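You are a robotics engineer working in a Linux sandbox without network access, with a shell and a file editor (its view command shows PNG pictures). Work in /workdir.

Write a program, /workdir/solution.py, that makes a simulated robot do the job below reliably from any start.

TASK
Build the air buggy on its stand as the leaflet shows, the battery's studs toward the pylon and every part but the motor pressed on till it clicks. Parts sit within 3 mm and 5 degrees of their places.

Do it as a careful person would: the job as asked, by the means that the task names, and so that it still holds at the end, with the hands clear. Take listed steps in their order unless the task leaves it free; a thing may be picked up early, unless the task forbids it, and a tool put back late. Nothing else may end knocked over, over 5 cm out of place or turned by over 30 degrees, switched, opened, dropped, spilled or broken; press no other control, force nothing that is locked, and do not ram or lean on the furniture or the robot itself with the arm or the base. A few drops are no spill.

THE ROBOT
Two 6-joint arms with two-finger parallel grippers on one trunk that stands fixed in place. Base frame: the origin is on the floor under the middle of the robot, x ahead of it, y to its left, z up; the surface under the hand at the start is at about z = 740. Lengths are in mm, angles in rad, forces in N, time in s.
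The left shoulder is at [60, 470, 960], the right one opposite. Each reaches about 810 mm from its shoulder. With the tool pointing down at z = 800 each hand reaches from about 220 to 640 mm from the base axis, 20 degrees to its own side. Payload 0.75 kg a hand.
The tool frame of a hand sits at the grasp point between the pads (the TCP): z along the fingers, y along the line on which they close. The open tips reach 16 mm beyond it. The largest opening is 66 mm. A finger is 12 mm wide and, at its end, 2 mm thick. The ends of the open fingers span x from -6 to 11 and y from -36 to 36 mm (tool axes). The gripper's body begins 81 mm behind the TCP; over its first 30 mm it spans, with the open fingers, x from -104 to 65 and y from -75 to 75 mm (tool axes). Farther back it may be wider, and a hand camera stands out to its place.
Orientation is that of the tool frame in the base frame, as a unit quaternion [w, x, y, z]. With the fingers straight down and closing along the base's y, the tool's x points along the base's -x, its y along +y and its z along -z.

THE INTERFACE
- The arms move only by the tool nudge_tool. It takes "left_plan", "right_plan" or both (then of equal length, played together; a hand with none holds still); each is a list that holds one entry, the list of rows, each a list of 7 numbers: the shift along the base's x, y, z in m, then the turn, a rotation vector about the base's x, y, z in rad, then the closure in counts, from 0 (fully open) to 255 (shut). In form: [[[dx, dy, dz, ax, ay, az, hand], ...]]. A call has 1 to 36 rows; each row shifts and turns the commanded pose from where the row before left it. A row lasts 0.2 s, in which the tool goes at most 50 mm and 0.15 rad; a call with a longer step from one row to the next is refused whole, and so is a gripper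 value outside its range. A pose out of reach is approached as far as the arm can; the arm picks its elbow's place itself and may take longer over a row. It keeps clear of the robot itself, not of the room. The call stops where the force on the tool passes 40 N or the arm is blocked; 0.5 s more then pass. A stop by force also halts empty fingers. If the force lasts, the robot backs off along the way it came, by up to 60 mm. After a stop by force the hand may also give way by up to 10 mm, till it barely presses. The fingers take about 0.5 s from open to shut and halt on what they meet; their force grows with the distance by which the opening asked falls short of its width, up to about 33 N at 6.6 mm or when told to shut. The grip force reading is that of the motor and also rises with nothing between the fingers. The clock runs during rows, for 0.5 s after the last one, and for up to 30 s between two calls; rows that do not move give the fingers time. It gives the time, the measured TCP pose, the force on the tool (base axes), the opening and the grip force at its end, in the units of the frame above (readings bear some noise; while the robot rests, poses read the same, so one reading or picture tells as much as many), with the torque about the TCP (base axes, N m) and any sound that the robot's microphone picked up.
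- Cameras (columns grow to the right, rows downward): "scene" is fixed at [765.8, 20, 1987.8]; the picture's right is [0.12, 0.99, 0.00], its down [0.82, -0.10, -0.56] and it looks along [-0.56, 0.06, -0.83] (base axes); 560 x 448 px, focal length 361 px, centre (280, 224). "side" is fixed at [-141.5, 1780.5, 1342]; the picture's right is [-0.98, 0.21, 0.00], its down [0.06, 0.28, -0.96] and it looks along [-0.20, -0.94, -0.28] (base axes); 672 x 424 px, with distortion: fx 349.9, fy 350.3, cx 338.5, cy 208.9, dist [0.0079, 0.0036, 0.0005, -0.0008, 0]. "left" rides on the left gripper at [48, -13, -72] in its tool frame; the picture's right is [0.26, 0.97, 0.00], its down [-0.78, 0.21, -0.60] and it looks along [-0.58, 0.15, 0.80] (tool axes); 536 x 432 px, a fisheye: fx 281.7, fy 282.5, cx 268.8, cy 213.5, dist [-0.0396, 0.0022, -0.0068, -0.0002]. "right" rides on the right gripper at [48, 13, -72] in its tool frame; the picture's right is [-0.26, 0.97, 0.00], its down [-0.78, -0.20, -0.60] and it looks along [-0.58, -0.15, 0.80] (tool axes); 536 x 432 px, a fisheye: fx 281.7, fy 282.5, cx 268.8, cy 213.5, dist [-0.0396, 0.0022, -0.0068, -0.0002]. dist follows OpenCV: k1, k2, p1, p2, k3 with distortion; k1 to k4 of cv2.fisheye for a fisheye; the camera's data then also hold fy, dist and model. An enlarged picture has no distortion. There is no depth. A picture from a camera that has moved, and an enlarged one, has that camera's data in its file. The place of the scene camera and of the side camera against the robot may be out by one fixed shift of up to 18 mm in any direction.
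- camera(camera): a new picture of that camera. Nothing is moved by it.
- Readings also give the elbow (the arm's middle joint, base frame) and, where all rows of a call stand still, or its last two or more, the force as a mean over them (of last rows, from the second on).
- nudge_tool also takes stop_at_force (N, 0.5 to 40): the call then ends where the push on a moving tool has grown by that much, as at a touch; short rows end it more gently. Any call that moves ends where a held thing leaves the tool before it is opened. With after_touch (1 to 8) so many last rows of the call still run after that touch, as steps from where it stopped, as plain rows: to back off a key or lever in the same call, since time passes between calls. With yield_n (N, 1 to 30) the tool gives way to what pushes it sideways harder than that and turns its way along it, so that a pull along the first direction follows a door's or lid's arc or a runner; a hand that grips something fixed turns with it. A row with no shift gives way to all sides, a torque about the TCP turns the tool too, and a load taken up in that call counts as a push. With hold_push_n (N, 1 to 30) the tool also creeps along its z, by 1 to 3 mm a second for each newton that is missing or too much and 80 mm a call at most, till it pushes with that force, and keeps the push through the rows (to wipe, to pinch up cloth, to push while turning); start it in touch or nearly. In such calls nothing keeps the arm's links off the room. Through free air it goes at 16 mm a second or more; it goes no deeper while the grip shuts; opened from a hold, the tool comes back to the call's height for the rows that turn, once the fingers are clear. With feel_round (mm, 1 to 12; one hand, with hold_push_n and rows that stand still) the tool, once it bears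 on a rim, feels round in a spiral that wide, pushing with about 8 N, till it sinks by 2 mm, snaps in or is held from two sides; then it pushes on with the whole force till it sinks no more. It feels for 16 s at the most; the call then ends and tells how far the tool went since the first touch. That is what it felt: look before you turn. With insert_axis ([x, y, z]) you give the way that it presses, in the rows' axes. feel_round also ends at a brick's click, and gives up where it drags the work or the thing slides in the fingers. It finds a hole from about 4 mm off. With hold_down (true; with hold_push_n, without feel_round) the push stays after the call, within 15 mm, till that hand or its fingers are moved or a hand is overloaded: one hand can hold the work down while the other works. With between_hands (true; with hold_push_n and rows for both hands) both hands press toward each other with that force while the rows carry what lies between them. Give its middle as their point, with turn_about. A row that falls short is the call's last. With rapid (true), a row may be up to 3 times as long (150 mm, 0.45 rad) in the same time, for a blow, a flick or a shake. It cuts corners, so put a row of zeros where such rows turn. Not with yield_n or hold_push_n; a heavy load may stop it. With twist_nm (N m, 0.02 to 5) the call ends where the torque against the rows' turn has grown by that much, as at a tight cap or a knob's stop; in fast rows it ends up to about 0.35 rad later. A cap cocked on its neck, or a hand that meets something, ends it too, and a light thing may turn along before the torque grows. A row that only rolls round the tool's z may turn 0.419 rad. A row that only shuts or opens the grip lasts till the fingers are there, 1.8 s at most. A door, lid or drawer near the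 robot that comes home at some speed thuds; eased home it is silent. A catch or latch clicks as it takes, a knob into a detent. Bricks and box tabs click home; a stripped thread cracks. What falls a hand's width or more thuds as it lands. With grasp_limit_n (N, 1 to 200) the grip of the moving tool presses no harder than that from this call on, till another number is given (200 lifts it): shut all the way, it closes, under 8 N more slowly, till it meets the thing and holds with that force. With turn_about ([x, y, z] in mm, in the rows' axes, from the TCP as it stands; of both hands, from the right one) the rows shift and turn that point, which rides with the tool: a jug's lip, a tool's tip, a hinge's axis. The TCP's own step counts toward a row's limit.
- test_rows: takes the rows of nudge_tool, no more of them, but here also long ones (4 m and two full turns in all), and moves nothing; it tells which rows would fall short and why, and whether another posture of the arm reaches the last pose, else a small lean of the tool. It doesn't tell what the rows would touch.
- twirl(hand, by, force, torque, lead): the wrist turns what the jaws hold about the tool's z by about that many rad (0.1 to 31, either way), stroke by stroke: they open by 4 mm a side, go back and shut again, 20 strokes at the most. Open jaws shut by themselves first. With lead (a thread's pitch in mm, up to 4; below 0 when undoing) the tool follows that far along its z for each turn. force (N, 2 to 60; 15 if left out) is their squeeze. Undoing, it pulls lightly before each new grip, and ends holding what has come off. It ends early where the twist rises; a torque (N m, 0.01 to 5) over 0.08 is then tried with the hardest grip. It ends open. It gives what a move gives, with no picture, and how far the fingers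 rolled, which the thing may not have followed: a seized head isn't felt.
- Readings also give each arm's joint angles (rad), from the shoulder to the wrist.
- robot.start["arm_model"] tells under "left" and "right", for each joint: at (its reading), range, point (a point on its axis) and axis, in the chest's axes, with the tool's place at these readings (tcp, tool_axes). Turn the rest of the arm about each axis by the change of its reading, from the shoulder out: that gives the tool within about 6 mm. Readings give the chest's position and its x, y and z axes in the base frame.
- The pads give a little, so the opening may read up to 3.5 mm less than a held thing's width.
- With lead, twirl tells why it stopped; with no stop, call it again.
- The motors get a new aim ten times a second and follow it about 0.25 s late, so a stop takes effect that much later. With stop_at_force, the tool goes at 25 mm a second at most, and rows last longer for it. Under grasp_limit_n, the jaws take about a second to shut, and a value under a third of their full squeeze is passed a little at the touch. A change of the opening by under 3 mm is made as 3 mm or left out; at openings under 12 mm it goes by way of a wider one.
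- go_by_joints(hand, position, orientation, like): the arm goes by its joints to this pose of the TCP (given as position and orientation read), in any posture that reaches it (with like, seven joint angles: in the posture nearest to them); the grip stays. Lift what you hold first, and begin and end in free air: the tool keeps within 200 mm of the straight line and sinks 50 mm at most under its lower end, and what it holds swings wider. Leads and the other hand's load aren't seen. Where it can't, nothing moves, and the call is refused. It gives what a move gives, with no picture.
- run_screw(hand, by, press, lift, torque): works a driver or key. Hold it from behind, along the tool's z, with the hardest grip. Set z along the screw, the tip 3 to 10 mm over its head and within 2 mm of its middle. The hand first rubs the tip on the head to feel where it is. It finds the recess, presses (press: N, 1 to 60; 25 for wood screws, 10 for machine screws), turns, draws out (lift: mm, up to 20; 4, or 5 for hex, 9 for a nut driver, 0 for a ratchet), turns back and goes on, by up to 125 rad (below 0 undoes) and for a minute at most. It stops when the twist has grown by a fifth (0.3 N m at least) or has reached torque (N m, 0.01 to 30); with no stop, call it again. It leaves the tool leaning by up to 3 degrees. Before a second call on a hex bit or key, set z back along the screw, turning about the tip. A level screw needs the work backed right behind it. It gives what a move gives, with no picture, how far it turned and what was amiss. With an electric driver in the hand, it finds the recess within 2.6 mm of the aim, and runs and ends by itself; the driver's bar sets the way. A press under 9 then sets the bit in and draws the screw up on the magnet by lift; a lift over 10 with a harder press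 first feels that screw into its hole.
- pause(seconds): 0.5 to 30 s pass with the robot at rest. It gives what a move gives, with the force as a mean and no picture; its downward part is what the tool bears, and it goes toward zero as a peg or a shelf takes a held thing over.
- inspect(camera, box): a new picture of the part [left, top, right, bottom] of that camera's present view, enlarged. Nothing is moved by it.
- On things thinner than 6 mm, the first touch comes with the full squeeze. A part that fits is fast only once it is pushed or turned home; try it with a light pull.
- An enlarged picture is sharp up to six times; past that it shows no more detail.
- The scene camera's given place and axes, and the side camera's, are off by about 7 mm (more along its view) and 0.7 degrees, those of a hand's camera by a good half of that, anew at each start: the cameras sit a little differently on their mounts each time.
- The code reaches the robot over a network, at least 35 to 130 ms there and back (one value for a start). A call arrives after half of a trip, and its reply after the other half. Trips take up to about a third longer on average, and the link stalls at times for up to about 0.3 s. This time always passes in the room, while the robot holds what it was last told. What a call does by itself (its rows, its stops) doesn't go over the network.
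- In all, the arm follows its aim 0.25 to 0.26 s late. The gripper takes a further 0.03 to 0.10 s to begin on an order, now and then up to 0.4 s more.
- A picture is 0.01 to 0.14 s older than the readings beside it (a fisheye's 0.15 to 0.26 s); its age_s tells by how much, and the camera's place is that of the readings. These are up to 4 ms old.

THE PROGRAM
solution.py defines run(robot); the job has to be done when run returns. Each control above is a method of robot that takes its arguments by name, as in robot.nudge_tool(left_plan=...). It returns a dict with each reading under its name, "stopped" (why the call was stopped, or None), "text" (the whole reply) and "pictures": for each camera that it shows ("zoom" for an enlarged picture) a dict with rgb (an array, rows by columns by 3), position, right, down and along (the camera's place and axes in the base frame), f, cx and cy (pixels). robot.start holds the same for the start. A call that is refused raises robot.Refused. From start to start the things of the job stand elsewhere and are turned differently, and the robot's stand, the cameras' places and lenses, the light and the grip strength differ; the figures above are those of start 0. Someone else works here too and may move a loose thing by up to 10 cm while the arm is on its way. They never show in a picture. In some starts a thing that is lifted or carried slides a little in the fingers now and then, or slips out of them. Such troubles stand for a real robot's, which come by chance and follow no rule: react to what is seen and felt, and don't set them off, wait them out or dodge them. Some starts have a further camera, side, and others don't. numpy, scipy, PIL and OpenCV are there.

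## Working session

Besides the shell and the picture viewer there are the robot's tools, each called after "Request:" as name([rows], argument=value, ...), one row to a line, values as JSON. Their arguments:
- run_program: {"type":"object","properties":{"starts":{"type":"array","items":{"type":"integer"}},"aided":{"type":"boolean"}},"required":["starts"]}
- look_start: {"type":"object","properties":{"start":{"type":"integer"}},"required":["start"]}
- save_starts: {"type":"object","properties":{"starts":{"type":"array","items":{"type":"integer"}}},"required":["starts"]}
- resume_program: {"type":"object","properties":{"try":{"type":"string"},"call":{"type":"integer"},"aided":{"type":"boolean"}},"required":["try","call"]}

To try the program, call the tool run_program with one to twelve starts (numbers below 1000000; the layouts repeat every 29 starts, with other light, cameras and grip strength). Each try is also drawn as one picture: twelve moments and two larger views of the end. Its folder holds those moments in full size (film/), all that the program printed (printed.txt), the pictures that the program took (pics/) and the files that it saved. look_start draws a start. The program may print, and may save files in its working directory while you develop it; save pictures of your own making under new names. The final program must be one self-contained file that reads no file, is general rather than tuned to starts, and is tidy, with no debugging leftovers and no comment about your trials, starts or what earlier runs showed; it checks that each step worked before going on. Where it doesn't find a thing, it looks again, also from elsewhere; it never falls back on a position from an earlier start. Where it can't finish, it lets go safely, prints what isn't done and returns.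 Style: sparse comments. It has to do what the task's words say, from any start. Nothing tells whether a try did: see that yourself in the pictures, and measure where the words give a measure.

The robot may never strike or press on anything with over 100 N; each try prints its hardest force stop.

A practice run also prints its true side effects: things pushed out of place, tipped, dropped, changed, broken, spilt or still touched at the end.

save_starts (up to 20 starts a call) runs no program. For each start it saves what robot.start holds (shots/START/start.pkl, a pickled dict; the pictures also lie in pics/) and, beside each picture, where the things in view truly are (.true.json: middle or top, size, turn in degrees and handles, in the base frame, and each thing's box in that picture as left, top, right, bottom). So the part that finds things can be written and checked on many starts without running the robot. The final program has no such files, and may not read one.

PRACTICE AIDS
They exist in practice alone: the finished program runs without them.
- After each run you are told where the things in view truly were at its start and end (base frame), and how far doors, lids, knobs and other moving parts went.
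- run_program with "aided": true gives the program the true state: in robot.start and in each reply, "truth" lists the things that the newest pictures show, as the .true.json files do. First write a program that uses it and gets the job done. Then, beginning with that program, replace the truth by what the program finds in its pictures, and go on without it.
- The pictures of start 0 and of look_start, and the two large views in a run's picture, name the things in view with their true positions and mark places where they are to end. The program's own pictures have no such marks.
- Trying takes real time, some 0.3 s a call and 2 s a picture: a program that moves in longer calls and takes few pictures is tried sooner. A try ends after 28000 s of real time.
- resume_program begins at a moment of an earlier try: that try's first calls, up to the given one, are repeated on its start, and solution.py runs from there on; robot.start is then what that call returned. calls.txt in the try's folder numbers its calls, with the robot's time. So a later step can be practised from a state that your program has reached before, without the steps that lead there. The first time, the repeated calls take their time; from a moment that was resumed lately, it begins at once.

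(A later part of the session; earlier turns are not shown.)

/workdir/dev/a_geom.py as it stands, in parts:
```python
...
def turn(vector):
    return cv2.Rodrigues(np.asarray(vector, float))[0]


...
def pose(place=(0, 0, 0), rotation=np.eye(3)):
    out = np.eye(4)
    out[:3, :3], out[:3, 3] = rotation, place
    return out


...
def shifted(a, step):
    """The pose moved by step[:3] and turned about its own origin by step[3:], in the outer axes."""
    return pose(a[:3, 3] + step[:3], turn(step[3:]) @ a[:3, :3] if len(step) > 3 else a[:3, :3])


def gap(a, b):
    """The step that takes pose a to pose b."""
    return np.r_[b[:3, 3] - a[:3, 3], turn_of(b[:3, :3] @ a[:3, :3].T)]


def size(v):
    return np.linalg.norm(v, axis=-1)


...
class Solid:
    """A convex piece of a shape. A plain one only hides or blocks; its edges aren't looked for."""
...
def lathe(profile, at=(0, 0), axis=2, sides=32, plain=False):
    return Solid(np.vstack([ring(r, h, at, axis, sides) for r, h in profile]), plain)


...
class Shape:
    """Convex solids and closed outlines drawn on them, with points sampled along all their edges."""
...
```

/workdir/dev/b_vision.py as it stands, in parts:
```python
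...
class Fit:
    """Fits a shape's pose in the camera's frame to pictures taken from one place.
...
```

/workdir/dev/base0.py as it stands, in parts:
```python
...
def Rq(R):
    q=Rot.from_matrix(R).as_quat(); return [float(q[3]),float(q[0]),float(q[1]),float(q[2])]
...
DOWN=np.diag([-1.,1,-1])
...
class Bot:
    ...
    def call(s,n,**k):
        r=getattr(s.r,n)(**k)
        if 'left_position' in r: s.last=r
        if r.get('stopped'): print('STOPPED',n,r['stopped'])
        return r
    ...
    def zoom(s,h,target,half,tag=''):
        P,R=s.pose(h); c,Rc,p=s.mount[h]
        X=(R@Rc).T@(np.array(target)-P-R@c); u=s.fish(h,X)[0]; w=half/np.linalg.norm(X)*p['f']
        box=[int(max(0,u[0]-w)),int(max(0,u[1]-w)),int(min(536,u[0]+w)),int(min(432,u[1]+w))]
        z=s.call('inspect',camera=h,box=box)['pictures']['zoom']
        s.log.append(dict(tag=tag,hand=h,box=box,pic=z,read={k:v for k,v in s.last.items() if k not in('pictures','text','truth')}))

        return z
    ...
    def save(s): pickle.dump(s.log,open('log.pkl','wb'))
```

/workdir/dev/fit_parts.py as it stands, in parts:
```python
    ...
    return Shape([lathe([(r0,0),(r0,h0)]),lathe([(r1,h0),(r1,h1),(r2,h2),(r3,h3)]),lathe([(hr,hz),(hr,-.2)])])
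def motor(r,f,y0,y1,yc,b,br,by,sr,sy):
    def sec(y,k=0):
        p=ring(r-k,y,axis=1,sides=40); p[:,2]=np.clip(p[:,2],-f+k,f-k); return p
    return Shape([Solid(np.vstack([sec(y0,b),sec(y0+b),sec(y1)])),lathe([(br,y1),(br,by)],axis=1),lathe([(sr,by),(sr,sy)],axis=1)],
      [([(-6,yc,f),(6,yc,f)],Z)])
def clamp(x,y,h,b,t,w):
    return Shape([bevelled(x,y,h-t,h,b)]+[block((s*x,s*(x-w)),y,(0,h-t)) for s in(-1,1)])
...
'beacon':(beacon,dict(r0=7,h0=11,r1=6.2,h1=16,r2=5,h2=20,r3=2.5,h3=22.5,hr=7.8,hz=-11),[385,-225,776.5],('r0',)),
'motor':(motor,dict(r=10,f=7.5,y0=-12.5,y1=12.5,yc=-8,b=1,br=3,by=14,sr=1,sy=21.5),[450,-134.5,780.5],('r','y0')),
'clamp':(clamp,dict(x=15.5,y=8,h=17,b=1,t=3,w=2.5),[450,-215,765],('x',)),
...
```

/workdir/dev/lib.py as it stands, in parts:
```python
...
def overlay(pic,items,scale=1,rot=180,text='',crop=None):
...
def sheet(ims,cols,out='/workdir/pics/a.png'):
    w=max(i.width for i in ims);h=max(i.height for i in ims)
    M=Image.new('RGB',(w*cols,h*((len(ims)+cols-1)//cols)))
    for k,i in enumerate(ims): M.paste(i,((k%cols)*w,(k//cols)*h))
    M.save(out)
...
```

View /workdir/pics/a.png

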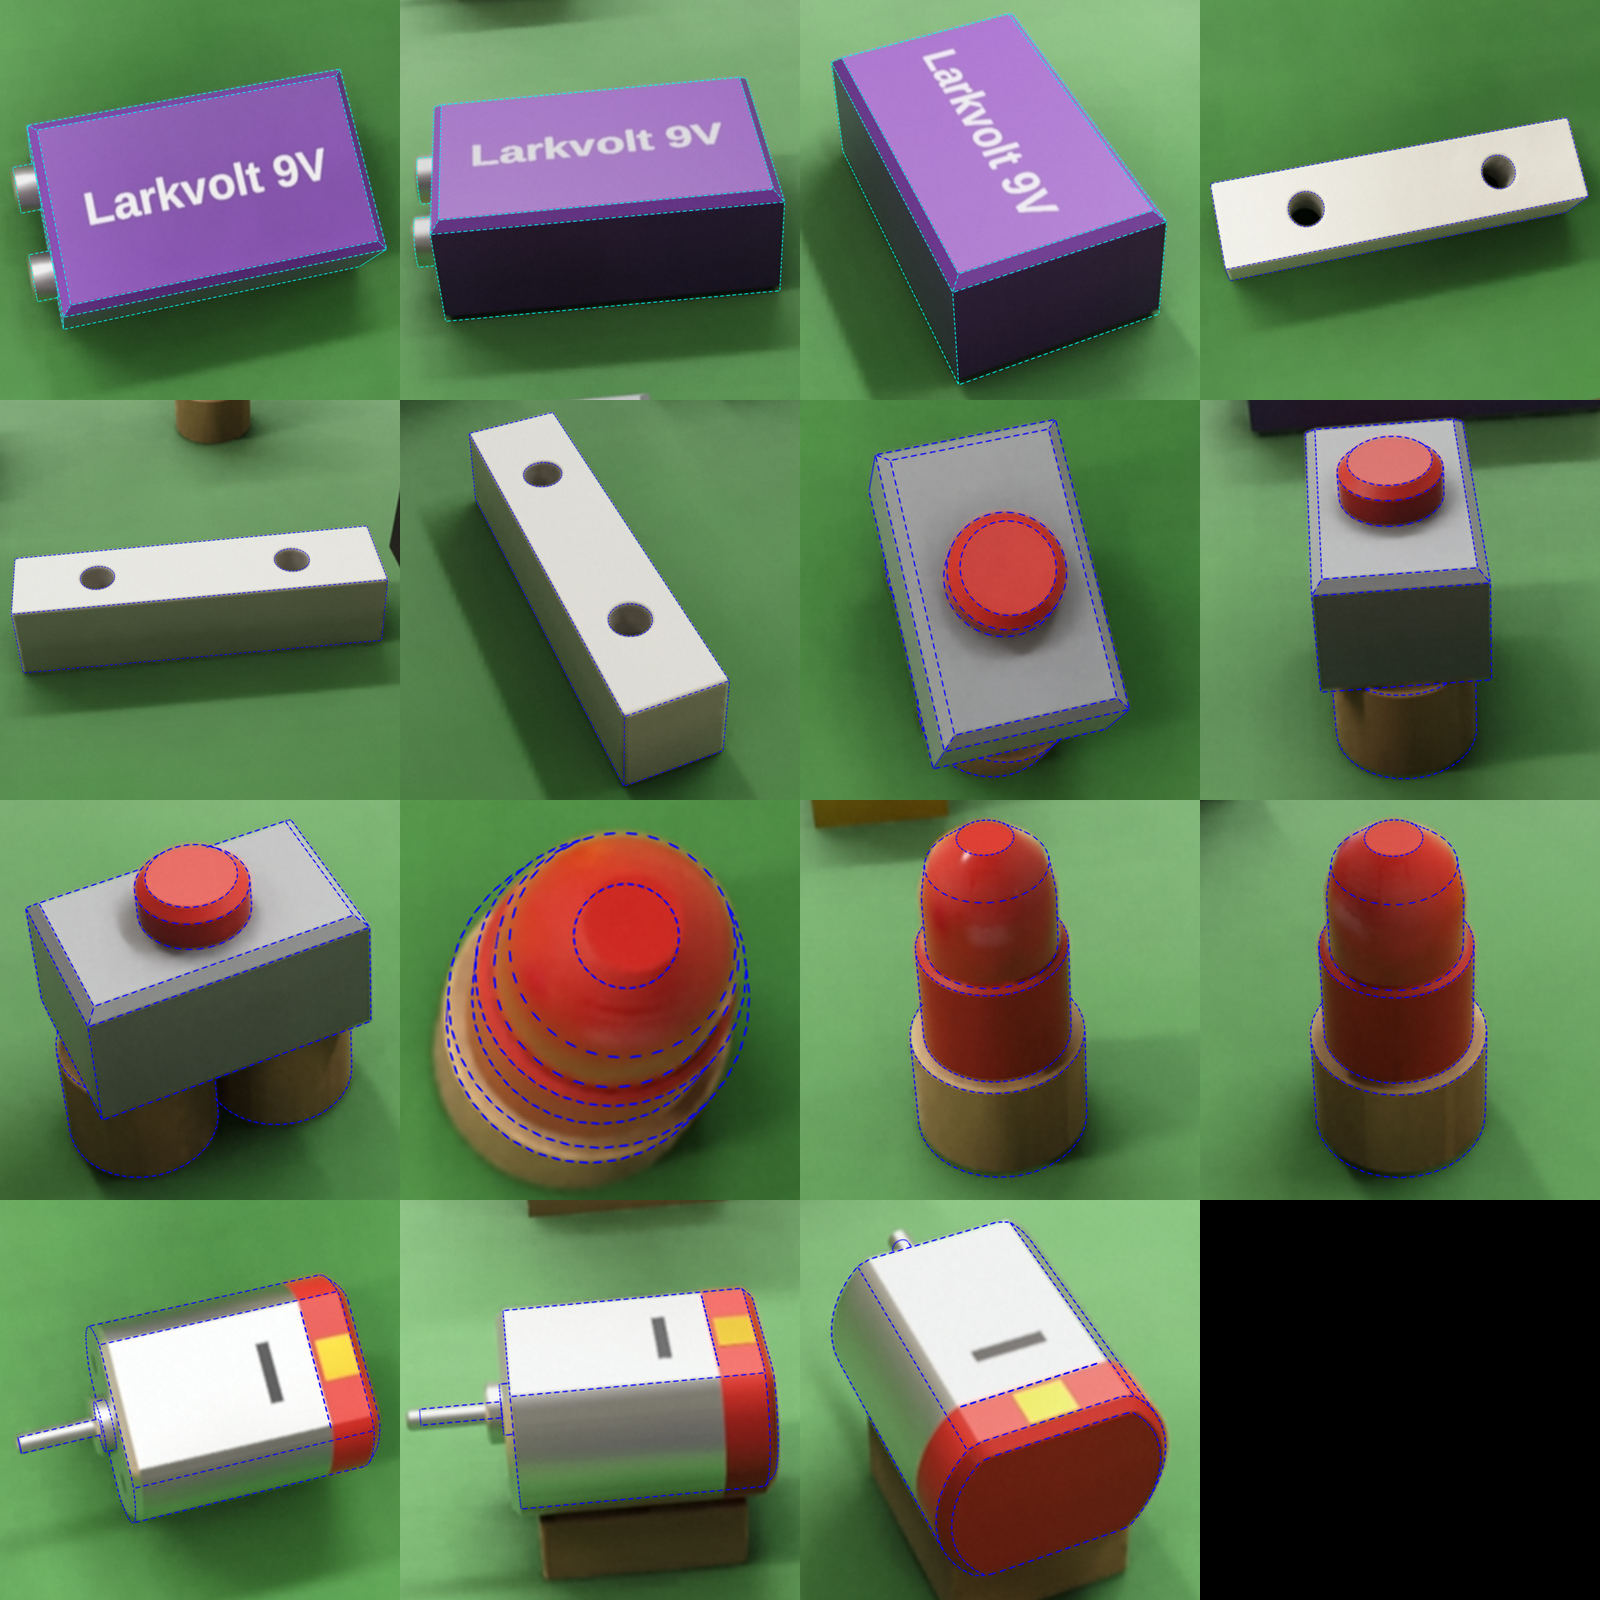

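```bash
cd /workdir/dev
python3 - <<'E'
import re
s=open('fit_parts.py').read()
a=s.index('def motor'); b=s.index('def clamp')
s=s[:a]+'''def motor(r,f,fx,cx,cz,y0,y1,yc,b,b1,br,by,sr,sy):
    def sec(y,k=0):
        q=[(fx,f),(cx,cz),(r*.97,f*.33),(r,0)]
        return [(i*x*(1-k/r),y,j*z*(1-k/f)) for x,z in q for i in(-1,1) for j in(-1,1)]
    return Shape([Solid(np.vstack([sec(y0,b),sec(y0+b),sec(y1-b1),sec(y1,b1)])),lathe([(br,y1),(br,by)],axis=1),lathe([(sr,by),(sr,sy)],axis=1)],
      [([(-5,yc,f),(5,yc,f)],Z)])
'''+s[b:]
s=s.replace("dict(r=10,f=7.5,y0=-12.5,y1=12.5,yc=-8,b=1,br=3,by=14,sr=1,sy=21.5)","dict(r=10,f=7.5,fx=5.8,cx=8.3,cz=5.4,y0=-12.5,y1=12.8,yc=-7.4,b=1,b1=.8,br=3,by=14.3,sr=1,sy=22.5)")
open('fit_parts.py','w').write(s)
E
time python3 fit_parts.py motor clamp pylon cab wheel
```

```text
motor
[0.79 0.84 0.86]
f=7.56(0.09), fx=6.39(0.05), cx=8.19(0.24), cz=6.02(0.32), y1=12.59(0.14), yc=-7.46(0.07), b=0.90(0.06), b1=0.82(0.08), br=2.93(0.23), by=14.13(0.21), sr=0.91(0.08), sy=21.90(0.30)
clamp
[0.74 0.94 0.84]
y=8.06(0.04), h=17.18(0.22), b=1.22(0.03), t=3.98(0.10), w=2.57(0.10)
pylon
[0.49 0.62]
px=10.75(0.11), py=6.99(0.07), z1=37.16(0.47), z2=43.91(0.28), x=13.25(0.08), zf=48.03(0.30), ze=50.79(0.31), zs=53.08(0.31), ys=12.82(0.12), w=3.38(0.11), we=2.57(0.09), hx=15.39(0.12), hy=12.74(0.07), hz=11.92(0.17)
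cab
[0.83 0.85 0.88]
x=18.66(0.04), h=20.98(0.11), x1=17.05(0.05), a1=-14.67(0.08), b1=27.08(0.08), x2=15.05(0.04), a2=-6.15(0.10), b2=25.08(0.08), h2=36.01(0.14), sy=11.02(0.09), sr=6.94(0.03), sh=47.09(0.15), so=4.21(0.05)
wheel
[0.77 0.89 0.68 0.84]
w=6.51(0.04), b=1.51(0.04), br=1.51(0.05), rr=15.07(0.05), hr=5.02(0.10), hx=6.55(0.08), hole=3.31(0.14), cr=5.01(0.11), cx=6.54(0.15)
real	0m20.088s
user	0m19.851s
sys	0m0.218s
```

View /workdir/pics/a.png

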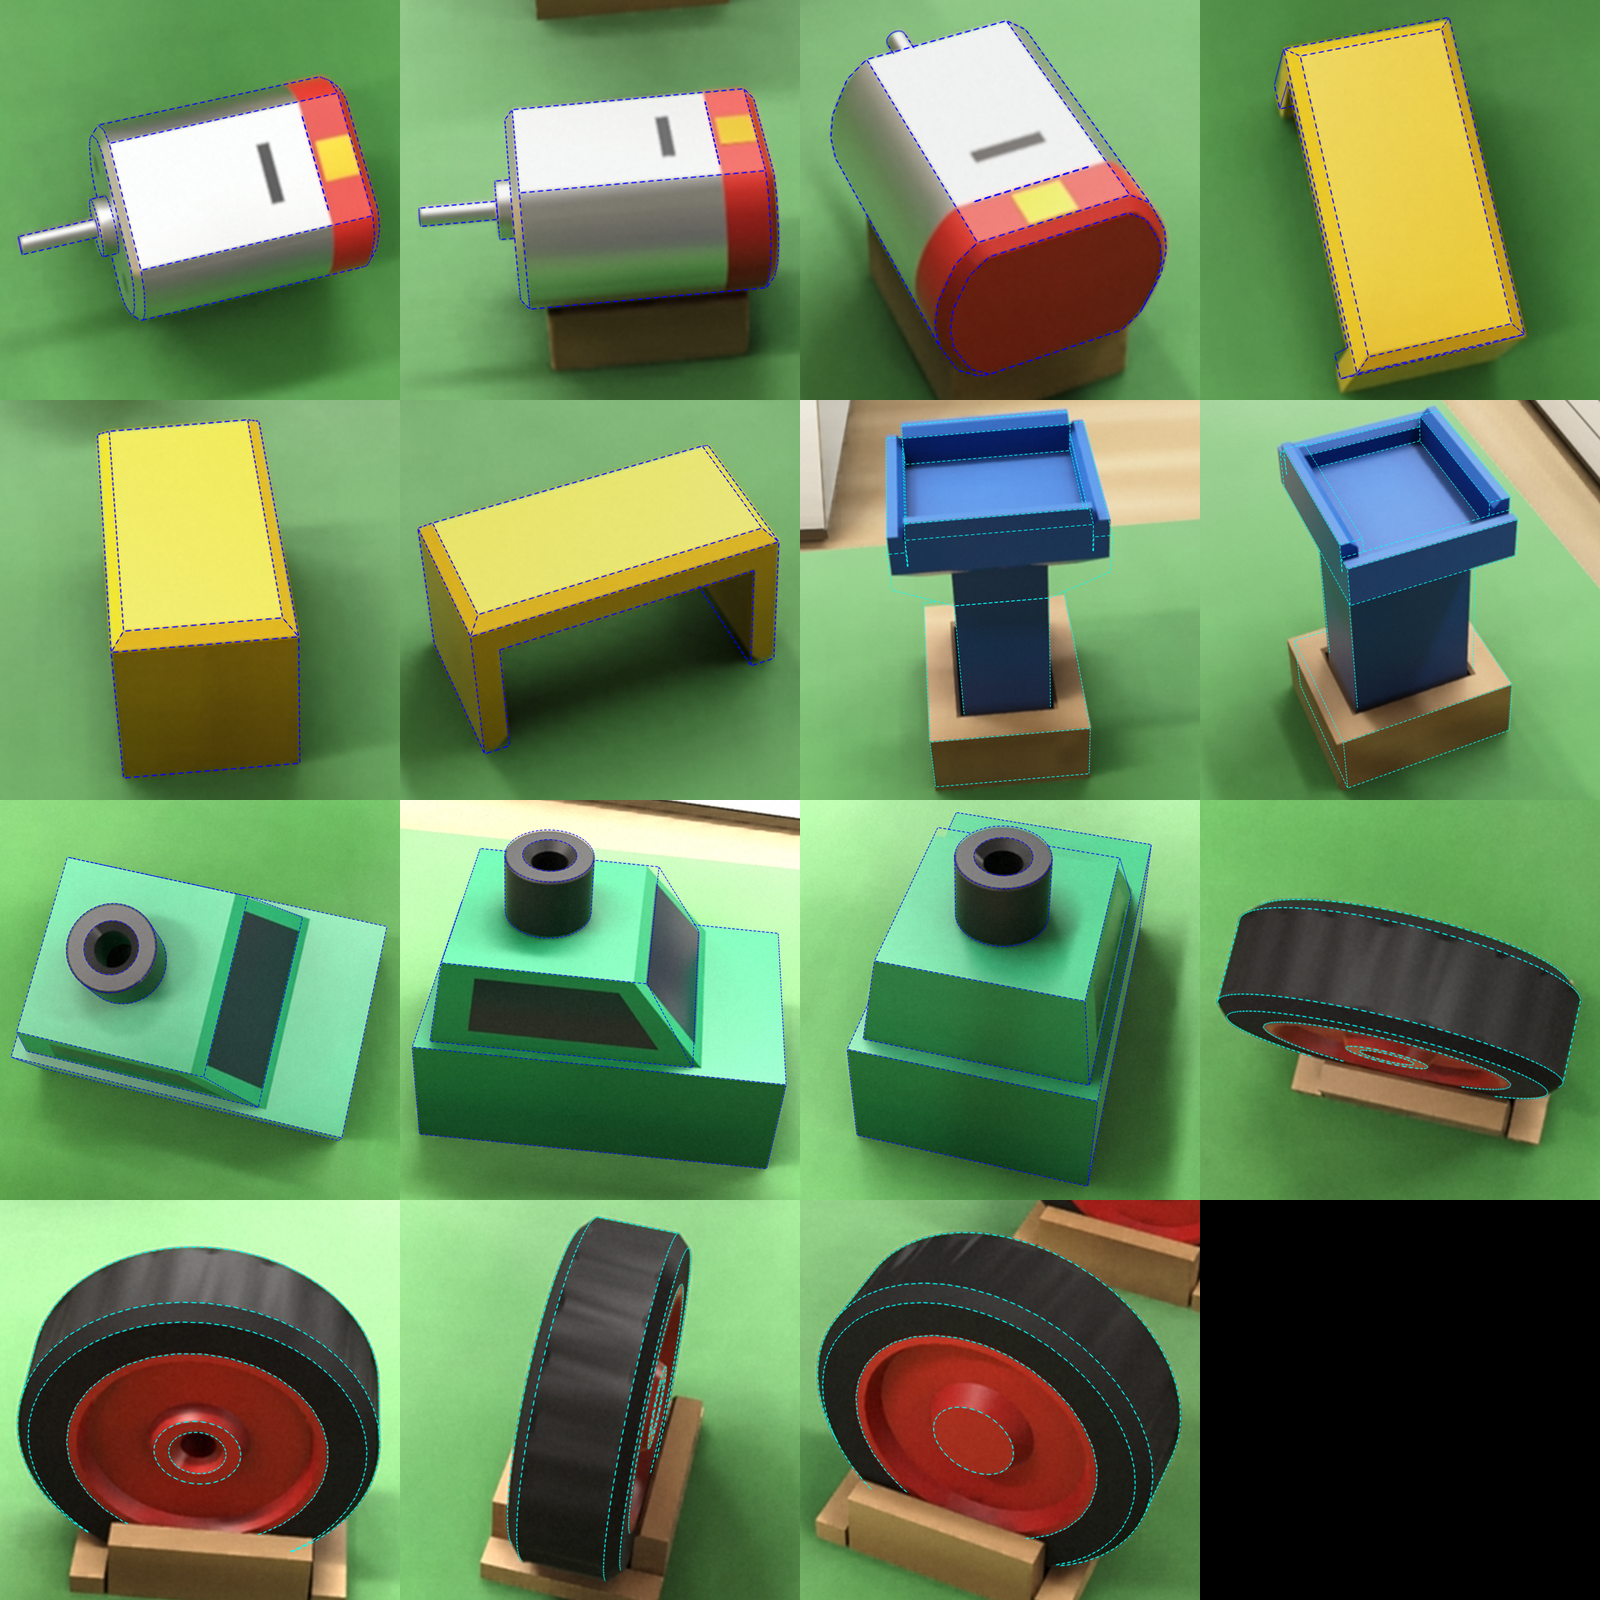

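```bash
cd /workdir/dev
cat > d_kin.py <<'E'


# ---------------------------------------------------------------- the arms' geometry

SIDE = {'left': -1, 'right': 1}
UPPER, FORE, HAND = np.array([60., 0, 300]), 300., 199.7
LOWEST = np.array([-3.05, -1.81, 0.30, -3.05, -1.83, -3.05])
HIGHEST = np.array([3.05, 1.22, 3.10, 3.05, 2.19, 3.05])


def chain(shoulder, q):
    """The tool's pose, and a point on and the direction of each joint's axis."""
    waist = turn(Z * q[0])
    upper = waist @ turn(Y * q[1])
    fore = upper @ turn(Y * q[2])
    rolled = fore @ turn(Z * q[3])
    tool = rolled @ turn(Y * q[4]) @ turn(Z * q[5])
    elbow = shoulder + upper @ UPPER
    wrist = elbow + FORE * fore[:, 2]
    return (pose(wrist + HAND * tool[:, 2], tool), np.array([shoulder, shoulder, elbow, wrist, wrist, wrist]),
            np.array([Z, waist[:, 1], waist[:, 1], fore[:, 2], rolled[:, 1], tool[:, 2]]))


def jacobian(shoulder, q):
    tool, points, axes = chain(shoulder, q)
    return np.vstack([np.cross(axes, tool[:3, 3] - points).T, axes.T])


def joints_for(shoulder, tools):
    """Joint angles (elbow up, wrist bent down) for one or many tool poses; NaN where they are out of reach."""
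    tools = np.asarray(tools)
    x, y, z = np.moveaxis(tools[..., :3, 3] - HAND * tools[..., :3, 2] - shoulder, -1, 0)
    out, length, upper = np.hypot(x, y), np.sqrt(x * x + y * y + z * z), size(UPPER)
    bend = (length ** 2 - upper ** 2 - FORE ** 2) / (2 * upper * FORE)
    bend = np.arccos(np.where(np.abs(bend) < 1, bend, np.nan))
    lift = np.arctan2(out, z) - np.arctan2(FORE * np.sin(bend), upper + FORE * np.cos(bend))
    crank, waist, slope = np.arctan2(UPPER[0], UPPER[2]), np.arctan2(y, x), lift + bend
    cw, sw, cs, ss = np.cos(waist), np.sin(waist), np.cos(slope), np.sin(slope)
    fore = np.stack([np.stack(axis, -1) for axis in ((cw * cs, sw * cs, -ss), (-sw, cw, 0 * cw), (cw * ss, sw * ss, cs))], -2)
    m = fore @ tools[..., :3, :3]
    return np.stack([waist, lift - crank, bend + crank, np.arctan2(m[..., 1, 2], m[..., 0, 2]),
                     np.arccos(np.clip(m[..., 2, 2], -1, 1)), np.arctan2(m[..., 2, 1], -m[..., 2, 0])], -1)
E
cat > t4.py <<'E'
def run(robot):
    b=Bot(robot); D=[]; rng=np.random.default_rng(1)
    SH={'left':np.array([60,470,960.]),'right':np.array([60,-470,960.])}
    cmd={}
    def rec(h,tag): D.append(dict(tag=tag,hand=h,T=cmd[h].copy(),read={k:v for k,v in b.last.items() if k not in('pictures','text')}))
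    def rows(h,qs,tag):
        R=[]
        for q in qs:
            T=chain(SH[h],q)[0]; g=gap(cmd[h],T); R.append([*map(float,g[:3]/1000),*map(float,g[3:]),0]); cmd[h]=T
        while R: b.call('nudge_tool',**{h+'_plan':[R[:36]]}); R=R[36:]
        rec(h,tag)
    def go(h,T):
        q0=joints_for(SH[h],cmd[h]); q1=joints_for(SH[h],T); n=int(np.ceil(np.abs(q1-q0).sum()/0.07))+1
        rows(h,[q0+(q1-q0)*(i+1)/n for i in range(n)]+[q1]*6,'go')
    def viewpose(h,t,dist,R):
        c=b.mount[h][0]; return pose(np.array(t)-R@(c-c/size(c)*dist),R)
    def ok(h,T):
        q=joints_for(SH[h],T); return np.all(q>LOWEST+.1) and np.all(q<HIGHEST-.1) and q[4]>.4
    for h,p in (('left',[300,300,1000]),('right',[300,-300,1000])):
        b.call('go_by_joints',hand=h,position=p,orientation=Rq(DOWN)); cmd[h]=pose(p,DOWN)
    for h in ('right','left'):
        n=0
        while n<30:
            t=[430,rng.uniform(-30,70),797]; R=Rot.from_rotvec([*rng.uniform(-.45,.45,2),0]).as_matrix()@tool(rng.uniform(-180,180))
            T=viewpose(h,t,rng.uniform(190,240),R); T[2,3]+=10
            if not ok(h,T) or T[2,3]<870 or T[0,3]>490: continue
            n+=1; go(h,shifted(T,np.array([0,0,rng.choice([0,0,30.])]))); go(h,T); b.call('pause',seconds=1.5); rec(h,'view'); b.zoom(h,t,85,'chassis'); b.log[-1]['T']=T
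        go(h,pose([400,-SIDE[h]*50,900],DOWN))
        q0=joints_for(SH[h],cmd[h])
        for j in range(6):
            q=q0.copy()
            for s in [1]*6+[-1]*12+[1]*6:
                q[j]+=s*[.003,.005,.005,.006,.006,.01][j]; rows(h,[q]*4,f'step{j}')
        for k in range(6): b.call('pause',seconds=2); rec(h,'creep')
        if h=='right':
            for name,t,hf in (('pylon',[520,-140,795],38),('prop',[520,-220,785],38),('beacon',[385,-225,783],28)):
                for yaw,pitch in ((0,0),(30,35),(60,-10),(90,35),(130,0),(150,30),(-40,10))[:7 if name!='beacon' else 3]:
                    T=viewpose(h,t,175,tool(yaw,pitch))
                    if ok(h,T) and T[2,3]>815:
                        U=T.copy(); U[2,3]=900; go(h,U); go(h,T); b.zoom(h,t,hf,f'{name} {yaw} {pitch}'); go(h,U)
        go(h,pose([300,-SIDE[h]*300,1000],DOWN))
    b.save(); pickle.dump(D,open('D.pkl','wb'))
E
cat a_geom.py d_kin.py base0.py t4.py > ../solution.py
```

```text
(no output)
```

Request:
run_program(starts=[0])

```text
start 0: the program crashed; ended at 1146 s after 436 calls; force stops 0; side effects: none; picture: runs/009_start0/film.png
truly, at the start (base frame, mm): buggy motor middle [450.0, -130.0, 780.0], turned 0.0 degrees; buggy wheel middle [335.0, 277.0, 786.0], turned -90.0 degrees; buggy wheel middle [335.0, 201.0, 786.0], turned -90.0 degrees; buggy wheel middle [397.0, 277.0, 786.0], turned -90.0 degrees; buggy wheel middle [397.0, 201.0, 786.0], turned -90.0 degrees; motor pylon middle [520.0, -140.0, 791.0], turned -90.0 degrees; motor clamp middle [450.0, -215.0, 773.0], turned -90.0 degrees; buggy propeller middle [520.0, -220.0, 785.0], turned -90.0 degrees; purple block battery middle [375.0, -145.0, 774.0], turned -90.0 degrees; buggy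 cab middle [500.0, 240.0, 788.0], turned -90.0 degrees; roof beacon middle [385.0, -225.0, 783.0], turned -90.0 degrees; buggy switch middle [315.0, -140.0, 780.0], turned -90.0 degrees; buggy bumper middle [320.0, -215.0, 772.0], turned 0.0 degrees; front right axle middle [398.0, -33.0, 787.0], turned to 0.0 degrees (shut 0.0, open 360.0); buggy chassis middle [430.0, 18.0, 795.0], turned -90.0 degrees; rear right axle middle [398.0, 83.0, 787.0], turned to 0.0 degrees (shut 0.0, open 360.0)
truly, at the end (base frame, mm): buggy motor middle [450.0, -130.0, 780.0], turned 0.0 degrees; buggy wheel middle [335.0, 277.0, 786.0], turned -90.0 degrees; buggy wheel middle [335.0, 201.0, 786.0], turned -90.0 degrees; buggy wheel middle [397.0, 277.0, 786.0], turned -90.0 degrees; buggy wheel middle [397.0, 201.0, 786.0], turned -90.0 degrees; motor pylon middle [520.0, -140.0, 791.0], turned -90.0 degrees; motor clamp middle [450.0, -215.0, 773.0], turned -90.0 degrees; buggy propeller middle [520.0, -220.0, 785.0], turned -90.0 degrees; purple block battery middle [375.0, -145.0, 774.0], turned -90.0 degrees; buggy cab middle [500.0, 240.0, 788.0], turned -90.0 degrees; roof beacon middle [385.0, -225.0, 783.0], turned -90.0 degrees; buggy switch middle [315.0, -140.0, 780.0], turned -90.0 degrees; buggy bumper middle [320.0, -215.0, 772.0], turned 0.0 degrees; buggy chassis middle [430.0, 18.0, 795.0], turned -90.0 degrees; front right axle middle [398.0, -33.0, 787.0], turned to 0.0 degrees (shut 0.0, open 360.0); front left axle middle [462.0, -33.0, 787.0], turned to -0.0 degrees (shut 0.0, open 360.0)
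truly, parts that move: front right axle turns from 0 (shut) to 360 (open) degrees: 0 at the start, 0 to 0 on the way, 0 at the end; rear right axle turns from 0 (shut) to 360 (open) degrees: 0 at the start, 0 to 0 on the way, 0 at the end; front left axle turns from 0 (shut) to 360 (open) degrees: -0 at the start, -0 to -0 on the way, -0 at the end; rear left axle turns from 0 (shut) to 360 (open) degrees: -0 at the start, -0 to -0 on the way, -0 at the end
Traceback (most recent call last):
  File "solution.py", line 301, in run
    n+=1; go(h,shifted(T,np.array([0,0,rng.choice([0,0,30.])]))); go(h,T); b.call('pause',seconds=1.5); rec(h,'view'); b.zoom(h,t,85,'chassis'); b.log[-1]['T']=T
          ~~^^^^^^^^^^^^^^^^^^^^^^^^^^^^^^^^^^^^^^^^^^^^^^^^^^^^
  File "solution.py", line 287, in go
    q0=joints_for(SH[h],cmd[h]); q1=joints_for(SH[h],T); n=int(np.ceil(np.abs(q1-q0).sum()/0.07))+1
                                                           ~~~^^^^^^^^^^^^^^^^^^^^^^^^^^^^^^^^^^^
ValueError: cannot convert float NaN to integer
```

```bash
cd /workdir/dev; python3 - <<'E'
s=open('t4.py').read()
s=s.replace("if not ok(h,T) or T[2,3]<870","if not ok(h,T) or not ok(h,shifted(T,np.array([0,0,30.]))) or T[2,3]<870")
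s=s.replace("if ok(h,T) and T[2,3]>815:","if ok(h,T) and ok(h,pose([*T[:2,3],900],T[:3,:3])) and T[2,3]>815:")
s=s.replace("        go(h,pose([300,-SIDE[h]*300,1000],DOWN))\n","        go(h,pose([300,-SIDE[h]*300,1000],DOWN)); b.save(); pickle.dump(D,open('D.pkl','wb'))\n")
s=s.replace("/0.07))+1","/0.11))+1").replace("def rows(h,qs,tag):","def rows(h,qs,tag):").replace("n=int(np.ceil(np.abs(q1-q0).sum()/0.11))+1","n=int(np.ceil((np.abs(q1-q0)*[1.6,1.7,1.3,1,1,1]).sum()/0.13))+1")
open('t4.py','w').write(s)
E
cat a_geom.py d_kin.py base0.py t4.py > ../solution.py
```

```text
(no output)
```

Request:
run_program(starts=[0])

```text
start 0: the program ran to its end; ended at 1285 s after 615 calls; force stops 0; side effects: none; picture: runs/010_start0/film.png
truly, at the start (base frame, mm): buggy motor middle [450.0, -130.0, 780.0], turned 0.0 degrees; buggy wheel middle [335.0, 277.0, 786.0], turned -90.0 degrees; buggy wheel middle [335.0, 201.0, 786.0], turned -90.0 degrees; buggy wheel middle [397.0, 277.0, 786.0], turned -90.0 degrees; buggy wheel middle [397.0, 201.0, 786.0], turned -90.0 degrees; motor pylon middle [520.0, -140.0, 791.0], turned -90.0 degrees; motor clamp middle [450.0, -215.0, 773.0], turned -90.0 degrees; buggy propeller middle [520.0, -220.0, 785.0], turned -90.0 degrees; purple block battery middle [375.0, -145.0, 774.0], turned -90.0 degrees; buggy cab middle [500.0, 240.0, 788.0], turned -90.0 degrees; roof beacon middle [385.0, -225.0, 783.0], turned -90.0 degrees; buggy switch middle [315.0, -140.0, 780.0], turned -90.0 degrees; buggy bumper middle [320.0, -215.0, 772.0], turned 0.0 degrees; front right axle middle [398.0, -33.0, 787.0], turned to 0.0 degrees (shut 0.0, open 360.0); buggy chassis middle [430.0, 18.0, 795.0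], turned -90.0 degrees; rear right axle middle [398.0, 83.0, 787.0], turned to 0.0 degrees (shut 0.0, open 360.0)
truly, at the end (base frame, mm): buggy motor middle [450.0, -130.0, 780.0], turned 0.0 degrees; buggy wheel middle [335.0, 277.0, 786.0], turned -90.0 degrees; buggy wheel middle [335.0, 201.0, 786.0], turned -90.0 degrees; buggy wheel middle [397.0, 277.0, 786.0], turned -90.0 degrees; buggy wheel middle [397.0, 201.0, 786.0], turned -90.0 degrees; motor pylon middle [520.0, -140.0, 791.0], turned -90.0 degrees; motor clamp middle [450.0, -215.0, 773.0], turned -90.0 degrees; buggy propeller middle [520.0, -220.0, 785.0], turned -90.0 degrees; purple block battery middle [375.0, -145.0, 774.0], turned -90.0 degrees; buggy cab middle [500.0, 240.0, 788.0], turned -90.0 degrees; roof beacon middle [385.0, -225.0, 783.0], turned -90.0 degrees; buggy switch middle [315.0, -140.0, 780.0], turned -90.0 degrees; buggy bumper middle [320.0, -215.0, 772.0], turned 0.0 degrees; rear right axle middle [398.0, 83.0, 787.0], turned to 0.0 degrees (shut 0.0, open 360.0); front right axle middle [398.0, -33.0, 787.0], turned to 0.0 degrees (shut 0.0, open 360.0); buggy chassis middle [430.0, 18.0, 795.0], turned -90.0 degrees
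truly, parts that move: front right axle turns from 0 (shut) to 360 (open) degrees: 0 at the start, 0 to 0 on the way, 0 at the end; rear right axle turns from 0 (shut) to 360 (open) degrees: 0 at the start, 0 to 0 on the way, 0 at the end; front left axle turns from 0 (shut) to 360 (open) degrees: -0 at the start, -0 to -0 on the way, -0 at the end; rear left axle turns from 0 (shut) to 360 (open) degrees: -0 at the start, -0 to -0 on the way, -0 at the end
```

```bash
cd /workdir/dev
cat > id1.py <<'E'
from lib import *
SH={'left':np.array([60,470,960.]),'right':np.array([60,-470,960.])}
def qR(q): return Rotation.from_quat([q[1],q[2],q[3],q[0]]).as_matrix()
def qread(r,h): return np.delete(r[h+'_joint angles'],2)*[SIDE[h],1,1,SIDE[h],1,SIDE[h]]
def tres(r,h,q):
    F=r.get(h+'_mean force',r[h+'_force']); J=jacobian(SH[h],q); return -(J[:3].T@F/1000+J[3:].T@r[h+'_torque'])
if __name__=='__main__':
  D=pickle.load(open('../runs/010_start0/D.pkl','rb'))
  for h in SH:
    d=[x for x in D if x['hand']==h]
    e=np.array([gap(chain(SH[h],qread(x['read'],h))[0],pose(x['read'][h+'_position'],qR(x['read'][h+'_orientation']))) for x in d])
    print(h,'fk err',e.mean(0)*[1,1,1,1e3,1e3,1e3],e.std(0)*[1,1,1,1e3,1e3,1e3])
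    v=[x for x in d if x['tag']=='view']
    for x in v[::4]:
        q=qread(x['read'],h); print(q,(joints_for(SH[h],x['T'])-q)*1e3,tres(x['read'],h,q))
  h='right'; d=[x for x in D if x['hand']==h]
  for j in range(6):
    s=[x for x in d if x['tag']==f'step{j}']
    print(j,'lag',np.round([(joints_for(SH[h],x['T'])-qread(x['read'],h))[j]*1e3 for x in s]).astype(int).tolist())
    print('  tau',np.round([tres(x['read'],h,qread(x['read'],h))[j] for x in s],1).tolist())
E
python3 id1.py
```

```text
left fk err [-0.13  0.25  0.3  -0.19 -0.65  0.95] [0.29 0.3  0.38 1.19 1.23 1.11]
[-1.13  0.84  0.88  0.3   1.17 -2.15] [ -1.44  -7.83 -16.29   5.94   1.22  -5.37] [-0.18 -0.08 -0.97  0.08 -0.97 -0.  ]
[-0.83  0.96  0.61 -0.2   1.31 -2.73] [  2.55 -33.55   1.18  -4.13  -3.24   0.7 ] [-0.35  0.91  1.93  0.01  1.78  0.01]
[-0.85  0.62  1.18  0.18  1.12  1.76] [  4.43 -36.32  -2.35  -2.62  -7.35   6.66] [ 0.31 -0.69  0.21  0.04  0.4  -0.01]
[-1.02  0.58  1.25  0.21  1.23  0.27] [  3.61 -15.88  14.08   1.78 -15.33  -0.51] [ 0.02  0.87  0.82 -0.01  0.2   0.02]
[-1.    0.63  1.27  0.31  0.93 -2.83] [ -0.06 -43.82  12.59   5.1  -11.01  -3.74] [ 0.29 -0.13  1.51 -0.04  1.13  0.  ]
[-0.9   0.71  1.09  0.14  1.36  0.81] [  0.36 -42.89  14.67   2.68 -14.23  -3.07] [ 0.14 -0.19  0.96  0.07  0.94  0.02]
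[-1.04  0.41  1.63  0.19  0.85 -1.07] [  1.82 -10.06   6.64   2.28  -9.55   5.3 ] [-0.12  0.7   0.39  0.   -0.05  0.04]
[-0.98  0.71  0.99  0.32  1.6   0.71] [ -0.   -32.49   9.41   5.2   -6.54  -1.84] [ 0.42  0.49  1.59 -0.07  1.17 -0.02]
right fk err [-0.18 -0.22  0.29  0.15 -0.6  -0.56] [0.32 0.29 0.38 1.19 1.17 1.21]
[ 0.79  0.53  1.47  0.09  0.65 -2.09] [ 2.96 -6.61 -2.52  2.06 -5.32  1.24] [-0.11  0.99  0.64  0.01  0.1   0.03]
[ 0.76  1.01  0.59  0.45  1.62 -0.23] [  0.69 -19.92  -4.13   0.7   -1.55  -2.29] [ 0.33  0.72  0.9  -0.09  0.68 -0.01]
[0.87 0.64 1.06 0.22 1.08 2.09] [ 1.86 -6.05 -7.53  6.54 -0.99 -4.25] [ 0.02  0.96  0.6  -0.01  0.07  0.  ]
[ 1.1   0.95  0.67 -0.45  1.49 -0.93] [  2.12  -2.23 -26.7   -5.72  12.7    1.3 ] [ 0.62 -0.55 -1.39 -0.09 -1.34  0.01]
[ 0.75  0.55  1.35  0.05  0.94 -1.87] [  0.29  -2.51 -13.05   4.46   3.65   0.41] [-0.08  0.67  0.6  -0.    0.12  0.01]
[ 0.98  0.85  0.8  -0.09  1.52 -0.33] [  0.01 -14.29 -15.88   0.32   4.67  -2.27] [ 0.04 -0.69 -1.3   0.   -0.94 -0.  ]
[ 1.06  0.67  1.17 -0.26  0.95  2.36] [  0.56 -10.68  -2.96  -2.25  -5.59  -2.27] [ 0.03  0.81  0.77  0.05  0.22 -0.04]
[ 0.81  0.72  0.98 -0.06  1.38 -1.48] [  4.06 -26.6  -16.89  -4.57   3.96  -7.22] [ 0.01 -0.34  0.76 -0.03  0.91 -0.02]
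0 lag [-1, 2, 4, 3, 4, 4, 1, -2, 0, -1, -1, -2, -1, -3, 0, -2, -1, -2, 1, 4, 5, 3, 4, 3]
  tau [-0.1, 0.0, 0.0, -0.1, 0.1, 0.0, 0.2, 0.1, -0.2, 0.0, -0.0, 0.1, 0.1, -0.1, -0.0, -0.1, -0.1, 0.1, -0.1, 0.1, 0.0, 0.0, 0.0, 0.0]
1 lag [-14, -9, -4, -4, -4, -1, -6, -11, -16, -21, -26, -29, -34, -32, -30, -35, -33, -33, -28, -21, -16, -11, -6, -1]
  tau [0.7, 0.0, 0.2, -0.7, -0.1, 0.1, -0.3, -0.6, -0.0, -0.8, 0.0, -0.1, -0.8, -0.1, 0.3, -0.9, -0.4, -0.5, 0.2, 0.2, -0.7, -0.1, -0.1, -0.4]
2 lag [-16, -19, -19, -18, -18, -24, -20, -25, -25, -14, -21, -26, -26, -22, -22, -25, -19, -23, -19, -14, -11, -15, -13, -19]
  tau [-0.7, -0.1, 0.0, 0.9, 0.7, 1.1, -1.9, 0.4, -1.6, -1.9, 1.0, -1.2, -1.3, -1.7, -0.5, -1.3, -1.7, -0.6, -0.3, 0.5, 0.3, 1.1, -0.6, 1.1]
3 lag [6, 0, 6, 1, 7, 1, -3, -2, -8, -4, -3, -7, -4, -3, -6, -1, -7, -6, 0, 0, 3, 4, 6, 3]
  tau [0.0, 0.1, 0.0, -0.0, -0.0, 0.0, -0.1, -0.1, -0.1, -0.1, -0.0, -0.1, -0.1, -0.0, 0.0, 0.0, -0.1, -0.1, -0.0, 0.1, 0.0, 0.0, 0.1, 0.1]
4 lag [7, 11, 14, 1, 7, 11, 1, -1, -5, -6, -2, -2, -5, -2, -5, -4, -3, -2, 8, 10, 4, 10, 2, 8]
  tau [-0.9, 0.1, 0.5, -0.8, -0.4, 0.0, -0.6, -0.3, -0.5, -1.1, -0.7, -0.2, -0.5, -0.7, -0.2, -0.2, 0.1, 0.0, 0.8, 0.2, -0.8, 0.5, -0.7, 0.5]
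5 lag [6, -1, 2, 1, 8, 2, -1, -7, -5, -8, -6, -2, -3, -8, -2, -9, -5, -4, -1, 5, -2, 4, -1, 5]
  tau [-0.0, -0.0, -0.0, -0.0, -0.0, 0.0, -0.0, -0.0, -0.0, -0.0, -0.0, -0.0, 0.0, -0.0, -0.0, -0.0, 0.0, -0.0, 0.0, -0.0, 0.0, 0.0, 0.0, 0.0]
```

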